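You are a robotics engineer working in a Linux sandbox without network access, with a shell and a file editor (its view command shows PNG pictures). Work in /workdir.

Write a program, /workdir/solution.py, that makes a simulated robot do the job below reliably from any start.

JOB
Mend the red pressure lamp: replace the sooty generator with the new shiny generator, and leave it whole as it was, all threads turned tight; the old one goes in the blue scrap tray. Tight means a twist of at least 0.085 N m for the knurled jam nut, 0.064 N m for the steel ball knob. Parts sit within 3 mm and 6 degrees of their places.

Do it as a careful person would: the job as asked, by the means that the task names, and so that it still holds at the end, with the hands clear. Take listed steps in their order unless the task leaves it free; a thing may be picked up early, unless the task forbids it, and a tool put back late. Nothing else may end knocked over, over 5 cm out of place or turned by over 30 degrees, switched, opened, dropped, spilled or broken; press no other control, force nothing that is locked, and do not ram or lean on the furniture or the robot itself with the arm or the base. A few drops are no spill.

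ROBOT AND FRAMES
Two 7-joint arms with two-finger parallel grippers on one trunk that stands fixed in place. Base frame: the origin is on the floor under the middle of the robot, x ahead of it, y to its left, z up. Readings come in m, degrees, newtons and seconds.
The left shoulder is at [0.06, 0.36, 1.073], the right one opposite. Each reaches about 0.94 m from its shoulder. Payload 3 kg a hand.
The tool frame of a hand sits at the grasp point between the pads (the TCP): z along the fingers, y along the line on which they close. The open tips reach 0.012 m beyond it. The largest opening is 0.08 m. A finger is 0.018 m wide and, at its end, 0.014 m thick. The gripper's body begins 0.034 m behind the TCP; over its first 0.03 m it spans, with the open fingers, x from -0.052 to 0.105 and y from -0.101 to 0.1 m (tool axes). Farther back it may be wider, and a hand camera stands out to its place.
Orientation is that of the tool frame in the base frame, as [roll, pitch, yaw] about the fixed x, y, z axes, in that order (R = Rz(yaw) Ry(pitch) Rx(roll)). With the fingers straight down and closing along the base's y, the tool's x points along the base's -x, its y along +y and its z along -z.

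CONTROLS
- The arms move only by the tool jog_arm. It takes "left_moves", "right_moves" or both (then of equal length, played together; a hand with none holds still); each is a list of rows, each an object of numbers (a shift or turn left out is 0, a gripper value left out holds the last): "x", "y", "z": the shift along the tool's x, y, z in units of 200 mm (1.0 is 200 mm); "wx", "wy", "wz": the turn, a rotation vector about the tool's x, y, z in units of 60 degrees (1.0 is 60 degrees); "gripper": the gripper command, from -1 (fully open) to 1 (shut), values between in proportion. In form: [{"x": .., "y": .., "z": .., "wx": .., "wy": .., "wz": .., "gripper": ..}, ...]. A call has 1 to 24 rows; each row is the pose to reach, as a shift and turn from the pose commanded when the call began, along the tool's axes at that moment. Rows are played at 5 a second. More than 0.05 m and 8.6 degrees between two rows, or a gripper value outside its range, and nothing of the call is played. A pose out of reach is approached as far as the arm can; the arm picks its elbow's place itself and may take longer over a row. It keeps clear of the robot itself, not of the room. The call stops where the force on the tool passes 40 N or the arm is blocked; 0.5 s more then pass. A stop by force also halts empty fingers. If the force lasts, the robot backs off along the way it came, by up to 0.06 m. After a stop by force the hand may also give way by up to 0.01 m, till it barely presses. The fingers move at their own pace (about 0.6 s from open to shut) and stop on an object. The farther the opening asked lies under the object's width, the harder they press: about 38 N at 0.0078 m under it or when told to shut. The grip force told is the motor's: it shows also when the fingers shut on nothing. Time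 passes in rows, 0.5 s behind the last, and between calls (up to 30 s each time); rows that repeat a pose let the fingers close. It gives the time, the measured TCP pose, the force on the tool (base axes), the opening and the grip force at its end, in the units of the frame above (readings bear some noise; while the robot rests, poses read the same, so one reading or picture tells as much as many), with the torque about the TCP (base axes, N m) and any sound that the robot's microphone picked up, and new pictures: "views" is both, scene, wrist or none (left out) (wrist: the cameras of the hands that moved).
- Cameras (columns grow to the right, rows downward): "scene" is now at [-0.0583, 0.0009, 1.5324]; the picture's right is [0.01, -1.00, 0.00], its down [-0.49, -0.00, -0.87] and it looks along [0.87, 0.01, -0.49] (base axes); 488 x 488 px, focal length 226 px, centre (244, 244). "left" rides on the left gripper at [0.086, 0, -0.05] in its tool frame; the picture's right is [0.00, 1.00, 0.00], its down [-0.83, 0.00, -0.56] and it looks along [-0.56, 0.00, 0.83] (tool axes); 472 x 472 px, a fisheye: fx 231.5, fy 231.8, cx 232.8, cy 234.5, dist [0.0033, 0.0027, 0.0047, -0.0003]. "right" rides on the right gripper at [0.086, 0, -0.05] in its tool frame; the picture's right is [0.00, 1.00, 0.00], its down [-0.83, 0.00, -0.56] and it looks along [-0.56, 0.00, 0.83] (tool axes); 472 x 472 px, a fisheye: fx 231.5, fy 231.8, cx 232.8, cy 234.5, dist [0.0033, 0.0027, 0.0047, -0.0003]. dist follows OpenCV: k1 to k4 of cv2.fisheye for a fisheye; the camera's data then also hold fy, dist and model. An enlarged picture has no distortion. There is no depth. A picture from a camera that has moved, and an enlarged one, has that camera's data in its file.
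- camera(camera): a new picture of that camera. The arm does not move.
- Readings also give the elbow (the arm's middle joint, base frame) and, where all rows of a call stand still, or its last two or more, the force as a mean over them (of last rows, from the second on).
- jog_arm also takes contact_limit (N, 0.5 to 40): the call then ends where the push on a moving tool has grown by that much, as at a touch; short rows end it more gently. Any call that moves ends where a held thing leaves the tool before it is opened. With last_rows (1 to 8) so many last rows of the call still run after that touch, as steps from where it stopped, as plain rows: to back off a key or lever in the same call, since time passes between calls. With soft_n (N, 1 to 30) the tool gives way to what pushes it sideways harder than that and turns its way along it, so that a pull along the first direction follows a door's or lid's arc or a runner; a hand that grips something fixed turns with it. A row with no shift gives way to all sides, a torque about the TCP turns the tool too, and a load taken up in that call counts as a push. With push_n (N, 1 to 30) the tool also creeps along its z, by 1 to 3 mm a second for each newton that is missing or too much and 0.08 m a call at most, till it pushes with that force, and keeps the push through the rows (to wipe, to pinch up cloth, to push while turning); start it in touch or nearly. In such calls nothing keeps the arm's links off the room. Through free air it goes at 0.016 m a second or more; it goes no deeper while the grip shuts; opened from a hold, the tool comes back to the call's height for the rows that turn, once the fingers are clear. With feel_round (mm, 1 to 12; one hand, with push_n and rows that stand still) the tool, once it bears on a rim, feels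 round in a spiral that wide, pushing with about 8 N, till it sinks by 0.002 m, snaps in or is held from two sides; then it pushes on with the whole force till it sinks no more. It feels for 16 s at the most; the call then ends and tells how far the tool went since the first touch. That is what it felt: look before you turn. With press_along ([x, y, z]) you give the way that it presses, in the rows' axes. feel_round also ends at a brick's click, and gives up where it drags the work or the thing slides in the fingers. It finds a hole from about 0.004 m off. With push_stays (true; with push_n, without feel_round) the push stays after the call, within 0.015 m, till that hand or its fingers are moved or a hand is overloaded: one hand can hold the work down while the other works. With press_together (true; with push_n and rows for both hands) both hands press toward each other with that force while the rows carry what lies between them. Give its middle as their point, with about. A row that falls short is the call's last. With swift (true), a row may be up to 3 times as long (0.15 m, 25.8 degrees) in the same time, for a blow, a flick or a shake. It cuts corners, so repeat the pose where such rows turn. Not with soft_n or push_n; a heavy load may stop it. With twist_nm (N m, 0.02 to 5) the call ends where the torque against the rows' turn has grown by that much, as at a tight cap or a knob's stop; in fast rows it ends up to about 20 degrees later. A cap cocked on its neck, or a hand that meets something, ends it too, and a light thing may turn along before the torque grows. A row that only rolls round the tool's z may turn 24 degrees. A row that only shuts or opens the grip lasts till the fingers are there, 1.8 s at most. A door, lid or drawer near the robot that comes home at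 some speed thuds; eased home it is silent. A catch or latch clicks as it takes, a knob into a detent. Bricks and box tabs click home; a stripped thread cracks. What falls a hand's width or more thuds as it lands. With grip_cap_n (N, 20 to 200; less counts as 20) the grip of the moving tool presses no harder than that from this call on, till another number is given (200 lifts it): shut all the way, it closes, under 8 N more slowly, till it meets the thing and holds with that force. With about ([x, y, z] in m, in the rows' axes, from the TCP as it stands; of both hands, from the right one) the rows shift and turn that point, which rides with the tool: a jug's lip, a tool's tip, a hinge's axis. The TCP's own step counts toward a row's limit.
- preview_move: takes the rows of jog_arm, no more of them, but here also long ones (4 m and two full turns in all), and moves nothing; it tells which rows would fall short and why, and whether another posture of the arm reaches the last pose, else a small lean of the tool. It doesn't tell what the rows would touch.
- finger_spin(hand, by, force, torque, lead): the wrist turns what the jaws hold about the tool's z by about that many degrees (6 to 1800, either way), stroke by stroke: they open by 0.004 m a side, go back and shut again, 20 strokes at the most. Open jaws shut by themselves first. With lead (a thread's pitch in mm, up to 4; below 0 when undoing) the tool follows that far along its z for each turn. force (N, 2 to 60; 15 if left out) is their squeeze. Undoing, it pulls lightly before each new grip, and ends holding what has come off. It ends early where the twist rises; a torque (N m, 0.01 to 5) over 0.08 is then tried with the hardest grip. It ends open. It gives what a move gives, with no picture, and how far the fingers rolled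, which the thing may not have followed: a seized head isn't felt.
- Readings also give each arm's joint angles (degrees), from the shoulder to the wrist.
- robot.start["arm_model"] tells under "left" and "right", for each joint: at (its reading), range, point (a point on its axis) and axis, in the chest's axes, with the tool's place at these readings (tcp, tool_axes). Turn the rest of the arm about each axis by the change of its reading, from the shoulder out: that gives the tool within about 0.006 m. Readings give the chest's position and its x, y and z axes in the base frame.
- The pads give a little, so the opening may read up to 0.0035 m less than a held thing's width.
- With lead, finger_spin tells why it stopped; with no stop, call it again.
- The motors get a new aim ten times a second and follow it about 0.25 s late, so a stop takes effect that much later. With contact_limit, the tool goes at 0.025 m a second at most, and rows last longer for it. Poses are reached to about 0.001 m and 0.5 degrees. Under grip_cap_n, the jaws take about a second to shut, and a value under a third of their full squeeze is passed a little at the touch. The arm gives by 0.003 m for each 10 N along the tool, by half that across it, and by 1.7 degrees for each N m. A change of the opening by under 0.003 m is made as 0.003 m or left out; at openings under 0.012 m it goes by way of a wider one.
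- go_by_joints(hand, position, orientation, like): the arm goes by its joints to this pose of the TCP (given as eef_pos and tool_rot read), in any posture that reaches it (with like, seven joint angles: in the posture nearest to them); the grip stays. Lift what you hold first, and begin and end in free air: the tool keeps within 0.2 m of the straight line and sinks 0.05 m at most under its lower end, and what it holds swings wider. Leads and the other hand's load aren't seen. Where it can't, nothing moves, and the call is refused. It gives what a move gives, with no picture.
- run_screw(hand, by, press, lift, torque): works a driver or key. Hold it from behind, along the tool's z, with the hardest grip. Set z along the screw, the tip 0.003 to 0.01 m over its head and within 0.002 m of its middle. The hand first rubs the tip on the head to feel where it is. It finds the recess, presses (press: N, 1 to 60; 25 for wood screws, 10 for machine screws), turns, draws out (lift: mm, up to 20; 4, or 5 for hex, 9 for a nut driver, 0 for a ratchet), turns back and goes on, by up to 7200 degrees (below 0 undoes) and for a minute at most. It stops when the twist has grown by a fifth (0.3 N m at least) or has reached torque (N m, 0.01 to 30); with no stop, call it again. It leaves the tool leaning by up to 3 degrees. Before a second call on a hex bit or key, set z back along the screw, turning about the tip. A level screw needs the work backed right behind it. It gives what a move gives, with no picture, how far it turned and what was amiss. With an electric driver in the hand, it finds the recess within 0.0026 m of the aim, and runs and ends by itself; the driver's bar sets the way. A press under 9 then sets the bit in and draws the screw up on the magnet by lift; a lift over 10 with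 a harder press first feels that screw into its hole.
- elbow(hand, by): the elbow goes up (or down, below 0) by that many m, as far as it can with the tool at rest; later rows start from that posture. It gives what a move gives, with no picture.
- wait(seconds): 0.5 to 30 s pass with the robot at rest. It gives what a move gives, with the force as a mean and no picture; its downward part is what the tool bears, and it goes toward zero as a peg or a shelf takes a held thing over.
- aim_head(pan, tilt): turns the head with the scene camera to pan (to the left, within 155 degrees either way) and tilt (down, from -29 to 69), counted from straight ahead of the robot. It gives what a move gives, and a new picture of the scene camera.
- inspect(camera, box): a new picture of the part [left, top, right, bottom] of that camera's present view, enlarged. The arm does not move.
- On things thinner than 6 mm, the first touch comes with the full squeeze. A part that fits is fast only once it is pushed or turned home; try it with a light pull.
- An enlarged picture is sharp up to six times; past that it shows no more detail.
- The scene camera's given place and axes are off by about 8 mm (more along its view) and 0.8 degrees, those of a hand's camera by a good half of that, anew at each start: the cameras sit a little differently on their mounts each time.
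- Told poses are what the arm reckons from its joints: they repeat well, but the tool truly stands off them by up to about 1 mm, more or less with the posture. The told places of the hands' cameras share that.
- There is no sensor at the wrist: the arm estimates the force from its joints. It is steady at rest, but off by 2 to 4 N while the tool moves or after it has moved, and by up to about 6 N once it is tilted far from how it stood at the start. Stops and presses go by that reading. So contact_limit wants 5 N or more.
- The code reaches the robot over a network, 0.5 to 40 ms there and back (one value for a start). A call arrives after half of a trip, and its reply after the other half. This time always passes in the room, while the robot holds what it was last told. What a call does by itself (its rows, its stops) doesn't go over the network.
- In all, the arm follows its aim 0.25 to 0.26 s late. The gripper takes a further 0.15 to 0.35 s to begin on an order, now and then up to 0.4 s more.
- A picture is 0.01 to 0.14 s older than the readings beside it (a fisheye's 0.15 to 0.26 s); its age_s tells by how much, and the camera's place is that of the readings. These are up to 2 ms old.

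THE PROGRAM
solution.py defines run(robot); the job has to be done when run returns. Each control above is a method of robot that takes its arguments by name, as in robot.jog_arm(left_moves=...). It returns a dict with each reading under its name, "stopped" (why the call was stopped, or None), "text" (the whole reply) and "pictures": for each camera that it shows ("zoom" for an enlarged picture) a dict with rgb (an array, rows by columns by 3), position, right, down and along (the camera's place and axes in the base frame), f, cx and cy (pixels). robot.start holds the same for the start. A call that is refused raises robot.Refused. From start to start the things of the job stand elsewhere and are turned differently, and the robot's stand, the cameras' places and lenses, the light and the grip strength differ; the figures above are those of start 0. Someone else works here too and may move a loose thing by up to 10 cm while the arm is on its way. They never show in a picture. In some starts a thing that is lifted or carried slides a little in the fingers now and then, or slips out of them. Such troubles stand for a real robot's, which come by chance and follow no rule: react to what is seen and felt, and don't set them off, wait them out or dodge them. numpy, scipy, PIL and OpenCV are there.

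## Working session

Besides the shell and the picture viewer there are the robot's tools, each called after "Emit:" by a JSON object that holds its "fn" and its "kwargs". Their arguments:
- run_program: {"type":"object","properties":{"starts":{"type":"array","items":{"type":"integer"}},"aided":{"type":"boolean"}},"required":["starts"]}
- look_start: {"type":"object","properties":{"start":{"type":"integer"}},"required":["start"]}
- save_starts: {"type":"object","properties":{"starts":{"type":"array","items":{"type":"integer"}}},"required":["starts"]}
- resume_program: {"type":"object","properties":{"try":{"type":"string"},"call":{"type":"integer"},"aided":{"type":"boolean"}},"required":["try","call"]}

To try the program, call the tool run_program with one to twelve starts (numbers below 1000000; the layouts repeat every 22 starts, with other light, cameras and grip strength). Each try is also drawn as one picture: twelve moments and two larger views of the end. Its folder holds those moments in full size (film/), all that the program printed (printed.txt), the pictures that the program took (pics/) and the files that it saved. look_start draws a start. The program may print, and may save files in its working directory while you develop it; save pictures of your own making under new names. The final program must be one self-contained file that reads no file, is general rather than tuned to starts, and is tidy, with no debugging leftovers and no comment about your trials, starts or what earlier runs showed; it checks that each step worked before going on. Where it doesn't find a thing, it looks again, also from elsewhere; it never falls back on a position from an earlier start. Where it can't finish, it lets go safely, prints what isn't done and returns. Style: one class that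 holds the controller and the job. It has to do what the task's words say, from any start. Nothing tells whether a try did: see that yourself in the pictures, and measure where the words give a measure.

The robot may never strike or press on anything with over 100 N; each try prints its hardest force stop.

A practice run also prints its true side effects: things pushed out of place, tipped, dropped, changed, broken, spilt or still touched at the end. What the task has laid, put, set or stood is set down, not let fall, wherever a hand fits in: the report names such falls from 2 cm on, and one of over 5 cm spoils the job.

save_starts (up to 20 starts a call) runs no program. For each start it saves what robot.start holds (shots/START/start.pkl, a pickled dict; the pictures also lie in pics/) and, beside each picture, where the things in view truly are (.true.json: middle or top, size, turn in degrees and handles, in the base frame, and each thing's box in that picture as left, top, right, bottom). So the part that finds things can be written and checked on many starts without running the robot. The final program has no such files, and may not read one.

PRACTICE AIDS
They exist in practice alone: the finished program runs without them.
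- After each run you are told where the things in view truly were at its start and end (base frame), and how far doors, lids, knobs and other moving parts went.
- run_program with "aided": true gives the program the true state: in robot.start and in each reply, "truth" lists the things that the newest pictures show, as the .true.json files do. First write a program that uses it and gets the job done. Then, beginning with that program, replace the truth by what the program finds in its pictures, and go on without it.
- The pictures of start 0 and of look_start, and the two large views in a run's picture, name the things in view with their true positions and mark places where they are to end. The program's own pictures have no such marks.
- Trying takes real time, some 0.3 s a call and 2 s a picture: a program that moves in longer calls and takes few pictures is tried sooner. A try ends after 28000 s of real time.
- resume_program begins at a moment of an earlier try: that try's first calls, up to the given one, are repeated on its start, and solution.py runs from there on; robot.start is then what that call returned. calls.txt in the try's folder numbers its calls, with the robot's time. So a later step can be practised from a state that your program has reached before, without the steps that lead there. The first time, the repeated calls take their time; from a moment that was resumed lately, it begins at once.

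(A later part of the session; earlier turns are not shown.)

```bash
cd /workdir; ls; ls dev tools; cat dev/aided.py
```

```text
__pycache__
dev
lib.py
pics
runs
shots
solution.py
start0
tools
dev:
__pycache__
aided.py
ba1.pkl
ba1.py
chk1.py
data.py
dims.py
ev.py
knob.py
plane.py
rz.py
shapes.py
vis.py

tools:
mont.py
ortho.py
sel.py
slides.py
import numpy as np
from scipy.spatial.transform import Rotation

UP = np.array([0., 0., 1.])
SHOULDER = {'left': np.array([.06, .36, 1.073]), 'right': np.array([.06, -.36, 1.073])}
CAM = np.array([.086, 0, -.05])


def turned(axis, degrees):
    return Rotation.from_rotvec(np.multiply(axis, degrees), degrees=True).as_matrix()


def toward(degrees):
    return np.array([np.cos(np.radians(degrees)), np.sin(np.radians(degrees)), 0.])


def attitude(yaw, tilt):
    return turned(UP, yaw) @ turned([0, -1, 0], tilt) @ np.diag([-1., 1, -1])


def wrap(a):
    return (a + 180) % 360 - 180


def stretch(hand, p, R):
    w = p - .207 * R[:, 2] - SHOULDER[hand]
    a = w @ R[:, 2]
    return np.hypot(np.linalg.norm(w - a * R[:, 2]) - .088, a)


def leaned(hand, p, R):
    axis = np.cross(p - SHOULDER[hand], UP)
    axis /= np.linalg.norm(axis)
    for lean in np.arange(0, 50, .25):
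        Q = turned(axis, lean) @ R
        if stretch(hand, p, Q) <= .7135:
            break
    return Q


class Trouble(Exception):
    pass


class Job:
    def __init__(s, robot):
        s.robot, s.now = robot, robot.start
        s.T = {}; s.busy = None; s.log = []; s.tag = ''; s.n = 0
        s.aim = {h: [wrap(s.heading(h)), 0] for h in SHOULDER}
        s.note(robot.start)
        s.n = 0

    def note(s, r):
        for t in r.get('truth', []):
            o = s.T.get(t['name'])
            k = 'centre' if 'centre' in t else 'top'
            if o and k in o and k in t and t['name'] != s.busy and 'mantle' not in t['name'] and np.linalg.norm(np.subtract(o[k], t[k])) > .006:
                print('   CHANGED', s.n, t['name'], o[k], '->', t[k], o.get('yaw'), t.get('yaw'), t.get('tilt'))
            s.T[t['name']] = t

    def call(s, name, **k):
        r = getattr(s.robot, name)(**k)
        s.n += 1
        if 'left_eef_pos' in r:
            s.now = r
        if name in ('camera', 'inspect'):
            s.note(r)
            s.log.append(dict(tag=s.tag, kind=name, cam=k['camera'], n=s.n, now={a: b for a, b in s.now.items() if a not in ('pictures', 'truth', 'arm_model')}, truth=r['truth'], T=dict(s.T)))
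            s.tag = ''
        for l in r['text'].split('\n'):
            if 'heard' in l or 'reach' in l or 'left the' in l:
                print('      !!', s.n, l)
        if r['stopped'] and 'as much as' not in r['stopped']:
            print('      !! stopped', s.n, r['stopped'])
        return r

    def pose(s, h='left'):
        return np.array(s.now[h + '_eef_pos']), Rotation.from_euler('xyz', s.now[h + '_tool_rot'], degrees=True).as_matrix()

    def heading(s, h):
        y = s.pose(h)[1][:, 1]
        return np.degrees(np.arctan2(-y[0], y[1]))

    def show(s, tag, h='left'):
        r = s.now
        print(s.n, tag, 't', r['time_s'], r[h + '_eef_pos'], 'F', r[h + '_ft_force'], 'op', r[h + '_opening'], r[h + '_gripper_force'], 'q', np.round(r[h + '_joint angles']).astype(int).tolist())

    def move(s, to=None, yaw=None, tilt=None, h='left', w=None, step=.04, turn=8, **guard):
        to = s.pose(h)[0] if to is None else np.array(to, float)
        last = s.aim[h][0]
        s.aim[h] = [last if yaw is None else yaw, s.aim[h][1] if tilt is None else tilt]
        yaw = s.aim[h][0]
        while True:
            p0, R0 = s.pose(h)
            last += wrap(s.heading(h) - last)
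            swing = yaw - last
            rest = Rotation.from_matrix(turned(UP, -swing) @ attitude(*s.aim[h]) @ R0.T).as_rotvec(degrees=True)
            n = int(max(np.linalg.norm(to - p0) / step, np.hypot(swing, np.linalg.norm(rest)) / turn)) + 1
            while True:
                P = [p0 + (to - p0) * i / n for i in range(min(n, 24) + 1)]
                Q = [R0] + [leaned(h, P[i], turned(UP, swing * i / n) @ turned(rest, i / n) @ R0) for i in range(1, len(P))]
                if max(Rotation.from_matrix(a.T @ b).magnitude() for a, b in zip(Q, Q[1:])) < np.radians(8.5):
                    break
                n += 1
            rows = []
            for p, R in zip(P[1:], Q[1:]):
                v = [*(R0.T @ (p - p0) / .2), *(Rotation.from_matrix(R0.T @ R).as_rotvec(degrees=True) / 60)]
                rows.append(dict(zip(('x', 'y', 'z', 'wx', 'wy', 'wz'), map(float, v))))
                if w is not None:
                    rows[-1]['gripper'] = 1 - w / .04
            r = s.call('jog_arm', **{h + '_moves': rows}, **guard)
            last += swing * len(rows) / n
            if r['stopped']:
                if not guard or 'as much as' not in r['stopped']:
                    print(r['text'])
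                    raise Trouble('stopped: ' + r['stopped'])
                return False
            if n <= 24:
                e = np.linalg.norm(s.pose(h)[0] - to)
                if e > .004:
                    s.show('SHORT %.4f' % e, h)
                return True

    def grip(s, w, h='left', **k):
        s.call('jog_arm', **{h + '_moves': [{'gripper': 1 - w / .04}]}, **k)
        return s.now[h + '_opening']

    def look(s, point, size, tag, h='left'):
        s.call('wait', seconds=.5)
        c = s.robot.start['pictures'][h]
        p, R = s.pose(h)
        axes = np.array([[0, 1, 0], [-.829, 0, -.559], [-.559, 0, .829]])
        v = axes @ (R.T @ (point - p) - CAM)
        r = np.hypot(v[0], v[1])
        u = np.array([c['cx'], c['cy']]) + c['f'] * np.arctan2(r, v[2]) * v[:2] / r
        hs = np.clip(c['f'] * size / 2 / np.linalg.norm(v), 35, 230)
        u = np.clip(u, hs, 472 - hs)
        s.tag = tag
        r = s.call('inspect', camera=h, box=[int(x) for x in (*(u - hs), *(u + hs))])
        return r

    def foot(s, name):
        t = s.T[name]
        p = np.array([*t['centre'][:2], t['foot_top_z'][0]])
        if 'burner' in name:
            p += .0127 * toward(t['yaw'] + 90)
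        return p

    def tell(s, name, h='left'):
        t = s.T[name]
        print('      ', name, t['centre'], t['yaw'], t.get('tilt'), t['foot_top_z'], 'foot-tcp', np.round((s.foot(name) - s.pose(h)[0]) * 1000, 1))

    def lamp(s, size=.16):
        s.look(s.L + .12 * UP, size, 'lamp')
        t = s.T.get('red lamp fount')
        if t:
            s.L[:2] = t['centre'][:2]
            s.turn = t['yaw'] + 90
            s.G = s.L + .027 * toward(180 + s.turn)
            print('       lamp', s.L, s.turn, t.get('tilt'))

    def take(s, name, rise, yaw, tilt, w, cap, hover=.04, side=np.zeros(3), size=.1, lift=None):
        at = s.foot(name) + rise * UP + side
        s.move([*at[:2], max(s.pose()[0][2], at[2] + hover)], yaw, tilt, w=w)
        s.move(at + hover * UP)
        s.look(s.foot(name) + rise / 2 * UP, size, 'take ' + name)
        s.tell(name)
        new = s.foot(name) + rise * UP + side
        if np.linalg.norm(new - at) > .005:
            print('MOVED', name, new - at)
        at = new
        s.move(at + hover / 2 * UP)
        if not s.move(at, contact_limit=7):
            s.show('EARLY CONTACT')
        s.move(at)
        s.busy = name
        if cap:
            s.grip(0, grip_cap_n=cap)
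            s.show('grip ' + name)
        return at

    def held(s, name, size=.08, h='left'):
        s.look(s.foot(name) * 0 + s.pose(h)[0] + s.off[name], size, 'held ' + name, h)
        s.tell(name, h)
        s.show('held', h)
        if s.now[h + '_opening'] < .002:
            raise Trouble('lost ' + name)
        return s.foot(name) - s.pose(h)[0]

    def set_down(s, name, foot, w, fast=.02, slack=.003, size=.1):
        off = s.held(name, size)
        at = foot - off
        s.move([*at[:2], s.pose()[0][2]])
        s.move(at + fast * UP, step=.02, contact_limit=8) if fast > .02 else s.move(at + fast * UP, step=.02)
        off = s.held(name, size)
        at = foot - off; before = s.pose()[0]
        s.move(at + .008 * UP, contact_limit=6, step=.004)
        if s.move(at - slack * UP, contact_limit=5, step=.002):
            print('NO CONTACT')
        s.show('set %s dz %.1f' % (name, 1000 * (s.pose()[0] - at)[2]))
        if s.pose()[0][2] - at[2] > .004:
            s.look(foot, .1, 'stuck')
            s.tell(name)
            raise Trouble('stuck ' + name)
        if w:
            s.grip(w)
        s.T[name] = dict(s.T[name], centre=list(np.array(s.T[name]['centre']) + s.pose()[0] - before))
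        s.busy = None

    def up(s, z, h='left', **k):
        s.move([*s.pose(h)[0][:2], s.B[2] + z], h=h, **k)

    def spin(s, by, **k):
        q = s.now['left_joint angles'][6]
        r = s.call('finger_spin', hand='left', by=by, lead=float(np.sign(by)), **k)
        s.aim['left'][0] += s.now['left_joint angles'][6] - q
        s.aim['left'][0] += wrap(s.heading('left') - s.aim['left'][0])
        s.show('spin %s' % r.get('fingers rolled'))
        return r['stopped']

    def twist(s, step, n, press=.007):
        p, R = s.pose(); rows = []
        for d, a in [(press / 2, 0), (press, 0), (press, 0)] + [(press, -step * (i + 1)) for i in range(n)] + [(press, -step * n), (0, -step * n)]:
            rows.append(dict(zip(('x', 'y', 'z', 'wx', 'wy', 'wz'), map(float, [*(R.T @ (-d * UP) / .2), *(R.T @ UP * a / 60)]))))
        a = s.heading('left')
        r = s.call('jog_arm', left_moves=rows, twist_nm=.25)
        s.show('turned %.1f' % wrap(s.heading('left') - a))
        s.aim['left'][0] += wrap(s.heading('left') - s.aim['left'][0])
        return r['stopped']

    def run(s):
        KN, HO, GL, BU, CU, NU, OLD, NEW = 'steel ball knob', 'red enamel hood', 'dusty glass globe', 'tarnished burner', 'preheater cup', 'knurled jam nut', 'sooty generator', 'shiny generator'
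        s.off = {KN: -.005 * UP, HO: -.01 * UP, GL: -.03 * UP, BU: -.07 * UP, CU: -.01 * UP, NU: -.005 * UP, OLD: -.02 * UP, NEW: -.03 * UP}
        s.L = s.foot(KN); s.L[2] = .832
        s.B = B = s.L.copy(); s.turn = 0; s.G = s.L + [-.027, 0, 0]
        home = np.array([.5, -.3, 1.15])
        s.move(home, 40, 30, 'right'); s.show('home', 'right')
        s.move([.55, .15, 1.30], 0, 15); s.call('wait', seconds=.5); s.tag = 'overview'; s.call('camera', camera='left')
        H = B + .235 * UP
        for yaw, tilt, off in ((70, 0, [0, 0, .08]), (0, 20, [0, 0, .09]), (0, 0, [-.02, 0, .085]), (-90, 0, [0, 0, .08]), (-180, -45, [-.05, 0, .10]), (-120, -45, [-.03, -.03, .11]), (-150, -20, [-.06, -.03, .14])):
            s.move(H + off, yaw, tilt); s.look(H, .17, 'calib'); s.tag = 'calibfull'; s.call('camera', camera='left')
        s.look(s.pose()[0], .125, 'fingers'); s.grip(.012); s.look(s.pose()[0], .06, 'fingers'); s.grip(.04)
        s.move(B + [-.03, 0, .33], -90, 0)
        # knob
        s.move(B + [0, 0, .32], 0, 0)
        s.take(KN, .015, 0, 0, .04, None, .03, size=.15)
        for i in range(3):
            if s.spin(-1080): break
        s.up(.31, step=.005)
        s.move(B + [-.015, .13, .31], -90)
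        s.set_down(KN, B + [-.015, .13, 0], .04)
        s.up(.32)
        # hood
        s.take(HO, .044, -45, 0, .08, 25, .045, size=.16)
        s.up(.275, step=.005); s.up(.328, step=.02)
        s.move(B + [-.047, .22, .328], -70)
        s.set_down(HO, B + [-.047, .22, 0], .08, size=.16)
        s.up(.32)
        # globe
        s.move(B + [-.03, 0, .33], -70); s.lamp()
        s.take(GL, .098, 40 - 180, -45, .012, 30, .06, .0475 * toward(130), .16)
        s.up(.385, step=.015)
        s.move(B + [.055, .16, .385] + .0475 * toward(120), 30 - 180)
        s.set_down(GL, B + [.055, .16, 0], .014, fast=.04, size=.2)
        s.up(.16, step=.015); s.look(B + [.055, .16, .03], .13, 'block'); s.up(.33)
        # burner
        s.move(B + [-.03, .05, .33], -90, 0); s.move(B + [0, 0, .31], 0, 0, w=.02); s.lamp()
        s.take(BU, .131, s.turn, 0, .02, 200, .05, size=.16)
        P = s.L + turned(UP, s.turn) @ [-.014, -.037, .130]
        s.move(P - .08 * toward(40) + .025 * UP, 40, 60, 'right', w=0); s.show('', 'right')
        s.move(P + .009 * UP, h='right', contact_limit=7)
        s.move(P - .006 * UP, h='right', contact_limit=5, step=.002); s.show('touch', 'right')
        s.move(s.pose('right')[0] - .003 * UP, h='right'); s.show('press', 'right')
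        s.move(s.pose()[0] + .012 * UP, step=.002); s.show('popped')
        s.up(.272, step=.005)
        s.move(P + .015 * UP, h='right'); s.move(P - .08 * toward(40) + .025 * UP, h='right'); s.move(home, 40, 30, 'right')
        s.held(BU, .12)
        s.move(s.L + [.03, .03, .272], step=.02)
        s.move(B + [.055, .16, .272], 0, step=.02)
        s.set_down(BU, B + [.055, .16, .003], .02, fast=.05, size=.12)
        s.up(.24)
        # cup
        s.move(s.G + .24 * UP, s.turn, w=.038); s.lamp()
        s.take(CU, .020, s.turn, 0, .038, 20, .06)
        s.up(.235, step=.01)
        C = s.L + .028 * toward(s.turn) + .115 * UP
        s.move(C + .12 * UP)
        s.set_down(CU, C, .036)
        s.up(.245)
        # nut off
        s.move(s.G + [-.03, 0, .245], -100); s.move(s.G + [-.02, -.01, .235], -150, -45, w=.034); s.lamp()
        s.take(NU, .022, -190, -45, .031, None, .07)
        at = s.pose()[0]; at[:2] = s.G[:2]
        for i in range(22):
            s.grip(0, grip_cap_n=20)
            at[2] += .00025
            s.move(at, -118, turn=7.3)
            if i % 7 == 0: s.show('stroke %d' % i)
            s.grip(.031)
            s.move(at, -190, turn=8.3)
        s.move(yaw=-160); s.lamp(); s.tell(NU)
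        s.move(s.foot(NU) + .024 * UP); s.grip(0, grip_cap_n=30)
        s.move(s.pose()[0] + .008 * UP, step=.002, contact_limit=6)
        s.up(.233, step=.01)
        s.move(B + [-.09, .11, .233], -180)
        s.set_down(NU, B + [-.09, .11, 0], .032, fast=.03)
        s.up(.09); s.move(B + [-.08, .11, .26]); s.move(B + [-.06, .04, .28], -150); s.lamp()
        s.move(B + [-.13, .15, .32])
        # old generator
        s.move(s.G - .07 * toward(50) + .2 * UP, 50, 60, 'right', w=.03)
        s.move(s.G - .03 * toward(50) + .175 * UP, 50, 70, 'right'); s.show('', 'right')
        s.look(s.G + .16 * UP, .12, 'old', 'right')
        s.busy = OLD; s.move(s.G + .172 * UP, h='right'); s.grip(0, 'right', grip_cap_n=30); s.show('grip old', 'right')
        s.up(.2, 'right', step=.005)
        s.held(OLD, .12, 'right')
        s.move(s.G - .13 * toward(60) + .22 * UP, h='right')
        s.move(B + [-.08, -.19, .24], 40, 0, 'right'); s.show('over', 'right')
        s.note(s.call('camera', camera='right'))
        t = s.T['scrap']; T = np.array(t['top']); print('tray', t)
        yaw = 30 + (t['yaw'] - 30 + 90) % 180 - 90
        s.move(T + .15 * UP, yaw, -12, 'right'); s.show('lay', 'right')
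        s.note(s.call('camera', camera='right'))
        t = s.T['scrap']; T = np.array(t['top']); print('tray', t)
        s.held(OLD, .12, 'right')
        T[:2] -= (np.array(s.T[OLD]['centre']) - s.pose('right')[0])[:2]
        s.move(T + .05 * UP, h='right', contact_limit=8)
        s.move(T + .008 * UP, h='right', contact_limit=5, step=.002); s.show('laid', 'right')
        s.held(OLD, .12, 'right')
        s.grip(.02, 'right'); s.up(.2, 'right'); s.note(s.call('camera', camera='right')); s.tell(OLD, 'right')
        s.move(home, 40, 30, 'right')
        # new generator
        s.move(B + [-.05, 0, .28], -90, 0); s.move(B + [-.05, -.1, .24], 60, 0); s.note(s.call('camera', camera='left'))
        s.take(NEW, .061, 60, 0, .024, 30, .04)
        s.up(.09, step=.005); s.up(.21)
        s.move(s.G + .21 * UP); s.lamp()
        s.set_down(NEW, s.G + .116 * UP, .02)
        s.up(.25)
        # nut on
        s.move(B + [-.09, .11, .26], -100); s.move(None, -180, -45); s.note(s.call('camera', camera='left'))
        s.take(NU, .024, -180, -45, .034, 30, .05)
        s.up(.24, step=.02)
        s.move(s.G + .24 * UP, -118); s.lamp()
        s.set_down(NU, s.G + .1215 * UP, None, fast=.06)
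        at = s.pose()[0]; at[:2] = s.G[:2]
        stops = 0
        for i in range(30):
            if i:
                s.grip(0, grip_cap_n=20 if i < 18 else 200)
            at[2] -= .00025
            if i < 18:
                s.move(at - .0007 * UP, -190, turn=7.3)
            else:
                if s.twist(3.1, 19):
                    stops = 2 if s.twist(1.5, 8) else 0
            if i % 6 == 0 or i >= 18: s.show('stroke %d' % i)
            s.grip(.031)
            if stops >= 2: break
            if i == 2: at[2] = B[2] + .143
            s.move(at, -118, turn=8.3)
        s.up(.24); s.move(yaw=-150); s.lamp(); s.tell(NU)
        # cup on
        s.move(s.L + .25 * UP, -90, 0); s.move(yaw=s.turn); s.lamp()
        s.take(CU, .020, s.turn, 0, .036, 20, .05)
        s.up(.235, step=.01); s.move(s.G + .235 * UP)
        s.set_down(CU, s.G + .146 * UP, .036, fast=.045)
        s.up(.25, w=.036)
        # burner on
        s.move(B + [.055, .16, .25], 0); s.note(s.call('camera', camera='left'))
        s.take(BU, .131, s.T[BU]['yaw'] + 90, 0, .022, 200, .045, size=.14)
        s.up(.273, step=.015)
        s.move(s.L + [.03, .03, .273], s.turn, step=.02); s.move(s.L + .273 * UP); s.lamp()
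        s.set_down(BU, s.L + .1143 * UP, None, size=.12)
        for i in range(3):
            r = s.call('jog_arm', left_moves=[{'x': 0}] * 14, push_n=26); s.show('push')
            if 'snap' in r['text']: break
        s.grip(.02)
        s.call('jog_arm', left_moves=[{'z': -.2}, {'z': -.3}]); s.up(.32); s.lamp(); s.tell(BU)
        # globe on
        s.move(B + [.0, .16, .33], -90); s.move(None, -150, -45); s.note(s.call('camera', camera='left'))
        s.take(GL, .098, -150, -45, .012, 30, .06, .0475 * toward(120), .16)
        s.up(.385, step=.015)
        s.move(s.L + .385 * UP + .0475 * toward(130 + s.turn), -140 + s.turn); s.lamp(.2)
        s.set_down(GL, s.L + .113 * UP, .012, fast=.05, size=.2)
        s.up(.25, step=.01); s.up(.33)
        # hood on
        s.move(B + [-.047, .22, .33], -70, 0, w=.08); s.note(s.call('camera', camera='left'))
        s.take(HO, .044, -70, 0, .08, 25, .045, size=.16)
        s.up(.328, step=.02); s.move(B + [-.03, .1, .33], -45 + s.turn); s.lamp(.25); s.move(s.L + .328 * UP)
        s.set_down(HO, s.L + .206 * UP, .08, fast=.03, size=.16)
        s.up(.32)
        # knob on
        s.move(B + [-.015, .13, .32], -90, w=.04); s.note(s.call('camera', camera='left'))
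        s.take(KN, .015, -90, 0, .04, 25, .04)
        s.up(.305, step=.02); s.move(s.L + .305 * UP, 0); s.lamp()
        s.set_down(KN, s.L + .266 * UP, None, fast=.012)
        for i in range(4):
            if s.spin(1080, torque=.1): break
        s.look(s.L + .27 * UP, .1, 'end'); s.tell(KN)
        s.up(.33); s.move(B + [-.15, .1, .4])


def run(robot):
    j = Job(robot)
    try:
        j.run()
    except Trouble as e:
        print('TROUBLE', e)
        j.show('end'); j.show('end', 'right')
        for c in ('left', 'right', 'scene'):
            j.call('camera', camera=c)
    finally:
        import pickle
        pickle.dump(j.log, open('log.pkl', 'wb'))
```

```bash
cd /workdir; cat dev/vis.py; cat dev/shapes.py; cat dev/data.py; cat dev/ev.py
```

```text
import cv2
import numpy as np
from scipy.spatial.transform import Rotation

UP = np.array([0., 0., 1.])
CAMERA_PLACE = np.array([.086, 0, -.05])
CAMERA_AXES = np.array([[0, 1, 0], [-.82687, 0, -.5624], [-.5624, 0, .82687]])
# Convex pieces of one finger in mm: half width, inner and outer face (from the pad's face), place along the tool.
FINGER = [[(9, 0, 14, 11), (9, 0, 15, -9)], [(10, 8, 16, -9), (11, 16, 28, -25), (11, 10, 28, -36)]]


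def rotations(vectors):
    return Rotation.from_rotvec(vectors, degrees=True).as_matrix()


def sample(image, pixels):
    return cv2.remap(image, pixels.astype(np.float32), None, cv2.INTER_LINEAR)


def make_view(picture, tcp, opening):
    told = np.array([picture[k] for k in ('right', 'down', 'along')])
    image = cv2.GaussianBlur(np.log(picture['rgb'].astype(np.float32) + 25), (0, 0), 1.)
    dx, dy = (cv2.Sobel(image, cv2.CV_32F, *order, scale=.125) for order in ((1, 0), (0, 1)))
    xx, xy, yy = (dx * dx).sum(2), (dx * dy).sum(2), (dy * dy).sum(2)
    return dict(tcp=tcp, tool=Rotation.from_matrix(told.T @ CAMERA_AXES).as_matrix(), opening=opening, rgb=picture['rgb'],
                image=image, edges=np.dstack([xx - yy, 2 * xy]) / (xx + yy + .03 ** 2)[..., None],
                f=picture['f'], centre=np.array([picture['cx'], picture['cy']]))


def camera(view, mount):
    eye = view['tcp'] + (CAMERA_PLACE + mount[..., :3]) @ view['tool'].T
    return eye, CAMERA_AXES @ np.swapaxes(view['tool'] @ rotations(mount[..., 3:]), -1, -2)


def project(view, mount, points):
    eye, axes = camera(view, mount)
    v = (np.asarray(points) - eye) @ axes.T
    return v[..., :2] / v[..., 2:] * view['f'] + view['centre']


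def unmasked(view, mount):
    """1 where the picture shows the room, 0 where it shows the hand."""
    free = np.ones(view['rgb'].shape[:2], np.float32)
    half = view['opening'] * 500
    pieces = [[(sx * x, sy * (half + y), z) for x, *ys, z in piece for y in ys for sx in (-1, 1)]
              for piece in FINGER for sy in (-1, 1)]
    pieces.append([(x, y, z) for x, z in ((22, -33), (32, -70)) for y in (-60, 60)])
    for piece in pieces:
        corners = project(view, mount, np.array(piece) / 1000 @ view['tool'].T + view['tcp'])
        cv2.fillConvexPoly(free, cv2.convexHull(np.clip(corners, -9e3, 9e3).astype(np.int32)), 0)
    return cv2.erode(free, np.ones((5, 5)))


def outline(shape, eye):
    """Points on a shape's edges, their directions and whether they show, for eyes (B, 3) in the shape's frame."""
    points, tangents = [], []
    for r, z in np.reshape(shape.get('rings', []), (-1, 2)) / 1000:
        count = int(np.clip(r * 2000, 14, 56))
        a = np.arctan2(eye[:, 1:2], eye[:, :1]) + (np.arange(count) + .5) * 2 * np.pi / count
        points.append(np.dstack([r * np.cos(a), r * np.sin(a), z + 0 * a]))
        tangents.append(np.dstack([-np.sin(a), np.cos(a), 0 * a]))
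    for rod in np.reshape(shape.get('rods', []), (-1, 7)) / 1000:
        r, a, b = rod[0], rod[1:4], rod[4:]
        line, axis = np.linspace(a, b, int(np.clip(np.linalg.norm(b - a) * 400, 4, 14))), (b - a) / np.linalg.norm(b - a)
        beside = np.cross(axis, eye - a)
        distance = np.linalg.norm(beside, axis=1, keepdims=True) + 1e-9
        near = np.minimum(r / distance, 1)
        for side in (-1, 1) if r else (1,):
            points.append(line + (r / distance * (near * np.cross(beside, axis) + side * np.sqrt(1 - near ** 2) * beside))[:, None])
            tangents.append(np.broadcast_to(axis, points[-1].shape))
    points, tangents = np.concatenate(points, 1), np.concatenate(tangents, 1)
    shows = np.ones(points.shape[:2], bool)
    ray = eye[:, None] - points
    for x, y, r, low, high in np.reshape(shape.get('solids', []), (-1, 5)) / 1000:
        start = points[..., :2] - (x, y)
        first, last = (np.clip((z - points[..., 2]) / (ray[..., 2] + 1e-9), 0, 1) for z in (low, high - .0003))
        t = np.clip(-(start * ray[..., :2]).sum(2) / ((ray[..., :2] ** 2).sum(2) + 1e-12), first, last)
        shows &= (last <= first) | (np.linalg.norm(start + t[..., None] * ray[..., :2], axis=2) > r - .0003)
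    return points, tangents, shows


def drawn(view, shape, states):
    """Pixels, normals and weights of a shape's edges for states (B, 12): place, turn, camera mount."""
    eye, axes = camera(view, states[:, 6:])
    turn = rotations(states[:, 3:6])
    eye, axes = np.einsum('bji,bj->bi', turn, eye - states[:, :3]) + shape.get('pivot', 0) * UP, np.swapaxes(axes @ turn, 1, 2)
    points, tangents, shows = outline(shape, eye)
    v, t = (points - eye[:, None]) @ axes, tangents @ axes
    depth = np.maximum(v[..., 2:], .005)
    along = t[..., :2] - v[..., :2] / depth * t[..., 2:]
    normals = along[..., ::-1] * (1, -1) / (np.linalg.norm(along, axis=2, keepdims=True) + 1e-9)
    pixels = v[..., :2] / depth * view['f'] + view['centre']
    return pixels, normals, shows * sample(view['free'], pixels), shows


def support(view, shape, states, blur=0.):
    """How well the picture's edges follow the shape: about 0 by chance, 1 at the very best."""
    edges = cv2.GaussianBlur(view['edges'], (0, 0), blur) if blur else view['edges']
    scores = []
    for some in np.array_split(states, len(states) // 2000 + 1):
        pixels, n, weights, shows = drawn(view, shape, some)
        e = sample(edges, pixels)
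        match = e[..., 0] * (n[..., 0] ** 2 - n[..., 1] ** 2) + e[..., 1] * 2 * n[..., 0] * n[..., 1]
        scores.append((match * weights).sum(1) / np.maximum(weights.sum(1), .4 * shows.sum(1) + 1))
    return np.concatenate(scores)


def nearest_edges(view, pixels, normals, reach):
    """For each point the way along its normal to the likeliest edge, and how clear that edge is."""
    steps = np.arange(-2 * reach - 2, 2 * reach + 2.1, .5)
    across = pixels[:, None] + normals[:, None] * steps[:, None]
    slope = np.linalg.norm(np.gradient(sample(view['image'], across), axis=1), axis=2) * 2
    a, b, c = slope[:, :-2], slope[:, 1:-1], slope[:, 2:]
    clear = (b > a) * (b >= c) * b ** 2 / (b ** 2 + .03 ** 2)
    best = (clear * np.sqrt(b) * np.exp(-.5 * (steps[1:-1] / reach) ** 2)).argmax(1)
    a, b, c, clear = (v[np.arange(len(best)), best] for v in (a, b, c, clear))
    return steps[best + 1] + .25 * (a - c) / np.minimum(a - 2 * b + c, -1e-9), clear


def refine(views, shape, state, guess, spread, reaches):
    """Robust least squares that draws the shape's edges onto those of the pictures."""
    free = np.flatnonzero(spread)
    unit = np.eye(12)[free] * spread
    for reach in reaches:
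        rows, gaps, weights = [], [], []
        for view in views:
            pixels, normals, weight, _ = drawn(view, shape, np.vstack([state, state + unit * 1e-3]))
            gap, clear = nearest_edges(view, pixels[0], normals[0], reach)
            rows.append(((pixels[1:] - pixels[0]) * normals[0]).sum(2).T * 1e3)
            gaps.append(gap)
            weights.append(weight[0] * clear)
        rows, gaps, weights = np.vstack(rows), np.concatenate(gaps), np.concatenate(weights)
        step, off = np.zeros(len(free)), (guess - state)[free] / spread[free]
        for scale in (reach, reach / 2, reach / 2):
            w = .3 * weights / (1 + ((gaps - rows @ step) / scale) ** 2) ** 2
            step = np.linalg.solve((rows.T * w) @ rows + 4 * np.eye(len(free)), (rows.T * w) @ gaps + 4 * off)
        state = state + step @ unit
    return state


def locate(view, shape, guess, spread, budget=12000, keep=6):
    """The state within guess +- spread that best explains the picture, and its support."""
    free = np.flatnonzero(spread)
    unit = np.eye(12)[free] * spread
    pixels, normals, _, shows = drawn(view, shape, np.vstack([guess, guess + unit * 1e-3]))
    travel = np.sqrt(((((pixels[1:] - pixels[0]) * normals[0]).sum(2) * 1e3)[:, shows[0]] ** 2).mean(1))
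    pitch = 2.
    while np.prod(2 * np.round(travel / pitch) + 1) > budget:
        pitch *= 1.05
    counts = np.round(travel / pitch).astype(int)
    cells = np.indices(2 * counts + 1).reshape(len(free), -1).T - counts
    states = guess + cells / np.maximum(counts, 1) @ unit
    scores = support(view, shape, states, pitch / 2)
    found = []
    for _ in range(min(keep, len(states))):
        best = scores.argmax()
        found.append(refine([view], shape, states[best], guess, spread, (pitch + 1, 2.5, 2, 1.5, 1.5)))
        scores[np.abs(cells - cells[best]).max(1) <= 2] = -1
    scores = support(view, shape, np.array(found))
    return found[scores.argmax()], scores.max()
def wall(r, low, high):
    return r, 0, 0, low, 0, 0, high


SHAPES = {
    'hood': dict(rings=[(65.45, 8.9), (29, 48.4)], solids=[(0, 0, 29, 46, 48.4)]),
    'knob': dict(rings=[(9.3, 22.5), (11.9, 5), (9.2, 0.5)], rods=[wall(12.2, 6, 18)], solids=[(0, 0, 11.9, 5, 19), (0, 0, 9.2, 0, 22.5)]),
    'globe': dict(rings=[(46.5, 99), (48.75, 99.6), (46.6, 1.5), (48.85, 1.8)]),
    'gallery': dict(rings=[(51.5, 120.9), (49.7, 114.5), (59.7, 113.8), (36.7, 115.7)]),
    'socket': dict(rings=[(8.5, 122.9), (6.05, 123.1)]),
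    'stub': dict(rings=[(6.1, 125.6), (3.2, 126.7)]),
    'cup': dict(rings=[(12.7, 12.7), (11.9, 13.1), (3.65, 12.2), (5.05, 12.2), (12.8, 1.3)], rods=[wall(12.85, 2, 12)], solids=[(0, 0, 12.7, 0, 12.2)]),
    'nut': dict(rings=[(9.4, 29.8), (3.65, 29.8), (10.4, 1.5)], rods=[wall(10.3, 2, 28)], solids=[(0, 0, 9.4, 0, 29.8), (0, 0, 10.3, 1, 28.5)]),
    'generator': dict(rings=[(5, 12), (2.7, 0), (1.45, 82)], rods=[wall(3, 14, 74)], solids=[(0, 0, 2.7, 0, 76), (0, 0, 5, 10, 12)]),
    'block': dict(rings=[(6.3, 14)]),
    'stud': dict(rings=[(2, 158)], rods=[wall(3, 147, 156)]),
    'burner': dict(rings=[(2, 158), (5.6, 0), (7.5, 10)], rods=[wall(3, 104, 156), (0, -32, 7.5, 98, -6, 7.5, 98), (0, -32, -7.5, 98, -6, -7.5, 98), (0, 8, -5, 99, 8, 5, 99),
                    (4, 0, 9, 94.5, 0, 20, 94.5), (4, 0, -9, 94.5, 0, -20, 94.5), (0, -35, -5, 88, -35, 5, 88)],
                   solids=[(0, 0, 5.6, 0, 86), (0, 0, 7.5, 10, 12), (-27, 0, 8, 75, 86), (-14, 0, 7, 80, 97)]),
}
import pickle,glob,json,os,numpy as np,cv2
from scipy.spatial.transform import Rotation
def load(d):
    L=pickle.load(open(d+'/log.pkl','rb'))
    files=sorted(f for f in glob.glob(d+'/pics/*.png') if not os.path.basename(f).startswith('000'))
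    files.sort(key=lambda f:int(os.path.basename(f).split('_')[0]))
    assert len(files)==len(L),(d,len(files),len(L))
    for e,f in zip(L,files):
        e['file']=f
        e['meta']=json.load(open(f[:-4]+'.json'))
        h=e['cam']
        if h!='scene':
            e['p']=np.array(e['now'][h+'_eef_pos']); e['R']=Rotation.from_euler('xyz',e['now'][h+'_tool_rot'],degrees=True).as_matrix()
    return L
def rgb(e): return cv2.imread(e['file'])[:,:,::-1].copy()
def pic(e):
    m=dict(e['meta']); m['rgb']=rgb(e); return m
RUNS=sorted(glob.glob('/workdir/runs/039_*'),key=lambda d:int(d.split('start')[1]))
import data,vis,numpy as np,cv2,pickle,time
np.set_printoptions(precision=2,suppress=True,linewidth=200)
M={d:x[:6] for d,x in pickle.load(open('/workdir/dev/ba1.pkl','rb')).items()}
LOG={d:data.load(d) for d in data.RUNS}
def V(e,m):
    v=vis.make_view(data.pic(e),e['p'],e['now'][e['cam']+'_opening']); v['free']=vis.unmasked(v,m); return v
def foot(e,name):
    t=[t for t in e['truth'] if t['name']==name]; t=t[0] if t else e['T'][name]
    p=np.array([*t['centre'][:2],t['foot_top_z'][0]]); yaw=t['yaw']+90
    if 'burner' in name: p+=.0127*np.array([np.cos(np.radians(yaw)),np.sin(np.radians(yaw)),0])
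    if 'fount' in name: p[2]=.832
    return p,(yaw+180)%360-180
def overlay(v,shape,state,scale=2,txt='',crop=True,size=472):
    im=cv2.resize(v['rgb'],None,fx=scale,fy=scale,interpolation=cv2.INTER_CUBIC)[:,:,::-1].copy()
    px,n,w,sh=vis.drawn(v,shape,state[None])
    q=(px[0]+.5)*scale-.5
    if crop and (w[0]>.5).any():
        s=q[w[0]>.5]; c=(s.max(0)+s.min(0))/2; h=max((s.max(0)-s.min(0)).max()/2*1.3,40)
    else: c=np.array([236,236])*scale; h=236*scale
    k=size/2/h
    A=np.array([[k,0,size/2-k*c[0]],[0,k,size/2-k*c[1]]]); im=cv2.warpAffine(im,A,(size,size),flags=cv2.INTER_CUBIC if k>1 else cv2.INTER_AREA)
    for p,a,b in zip(q*k+A[:,2],w[0],sh[0]):
        if b: cv2.circle(im,tuple(np.round(np.clip(p,-999,999)*8).astype(int).tolist()),10,(0,255,0) if a>.5 else (255,0,255),-1,cv2.LINE_AA,3)
    cv2.putText(im,txt,(4,16),0,.55,(255,255,0),1,cv2.LINE_AA)
    return im
def sheet(ims,cols=4,out='/workdir/pics/m1.png'):
    ims=list(ims)
    while len(ims)%cols: ims.append(ims[0]*0)
    cv2.imwrite(out,np.vstack([np.hstack(ims[i:i+cols]) for i in range(0,len(ims),cols)]))
```

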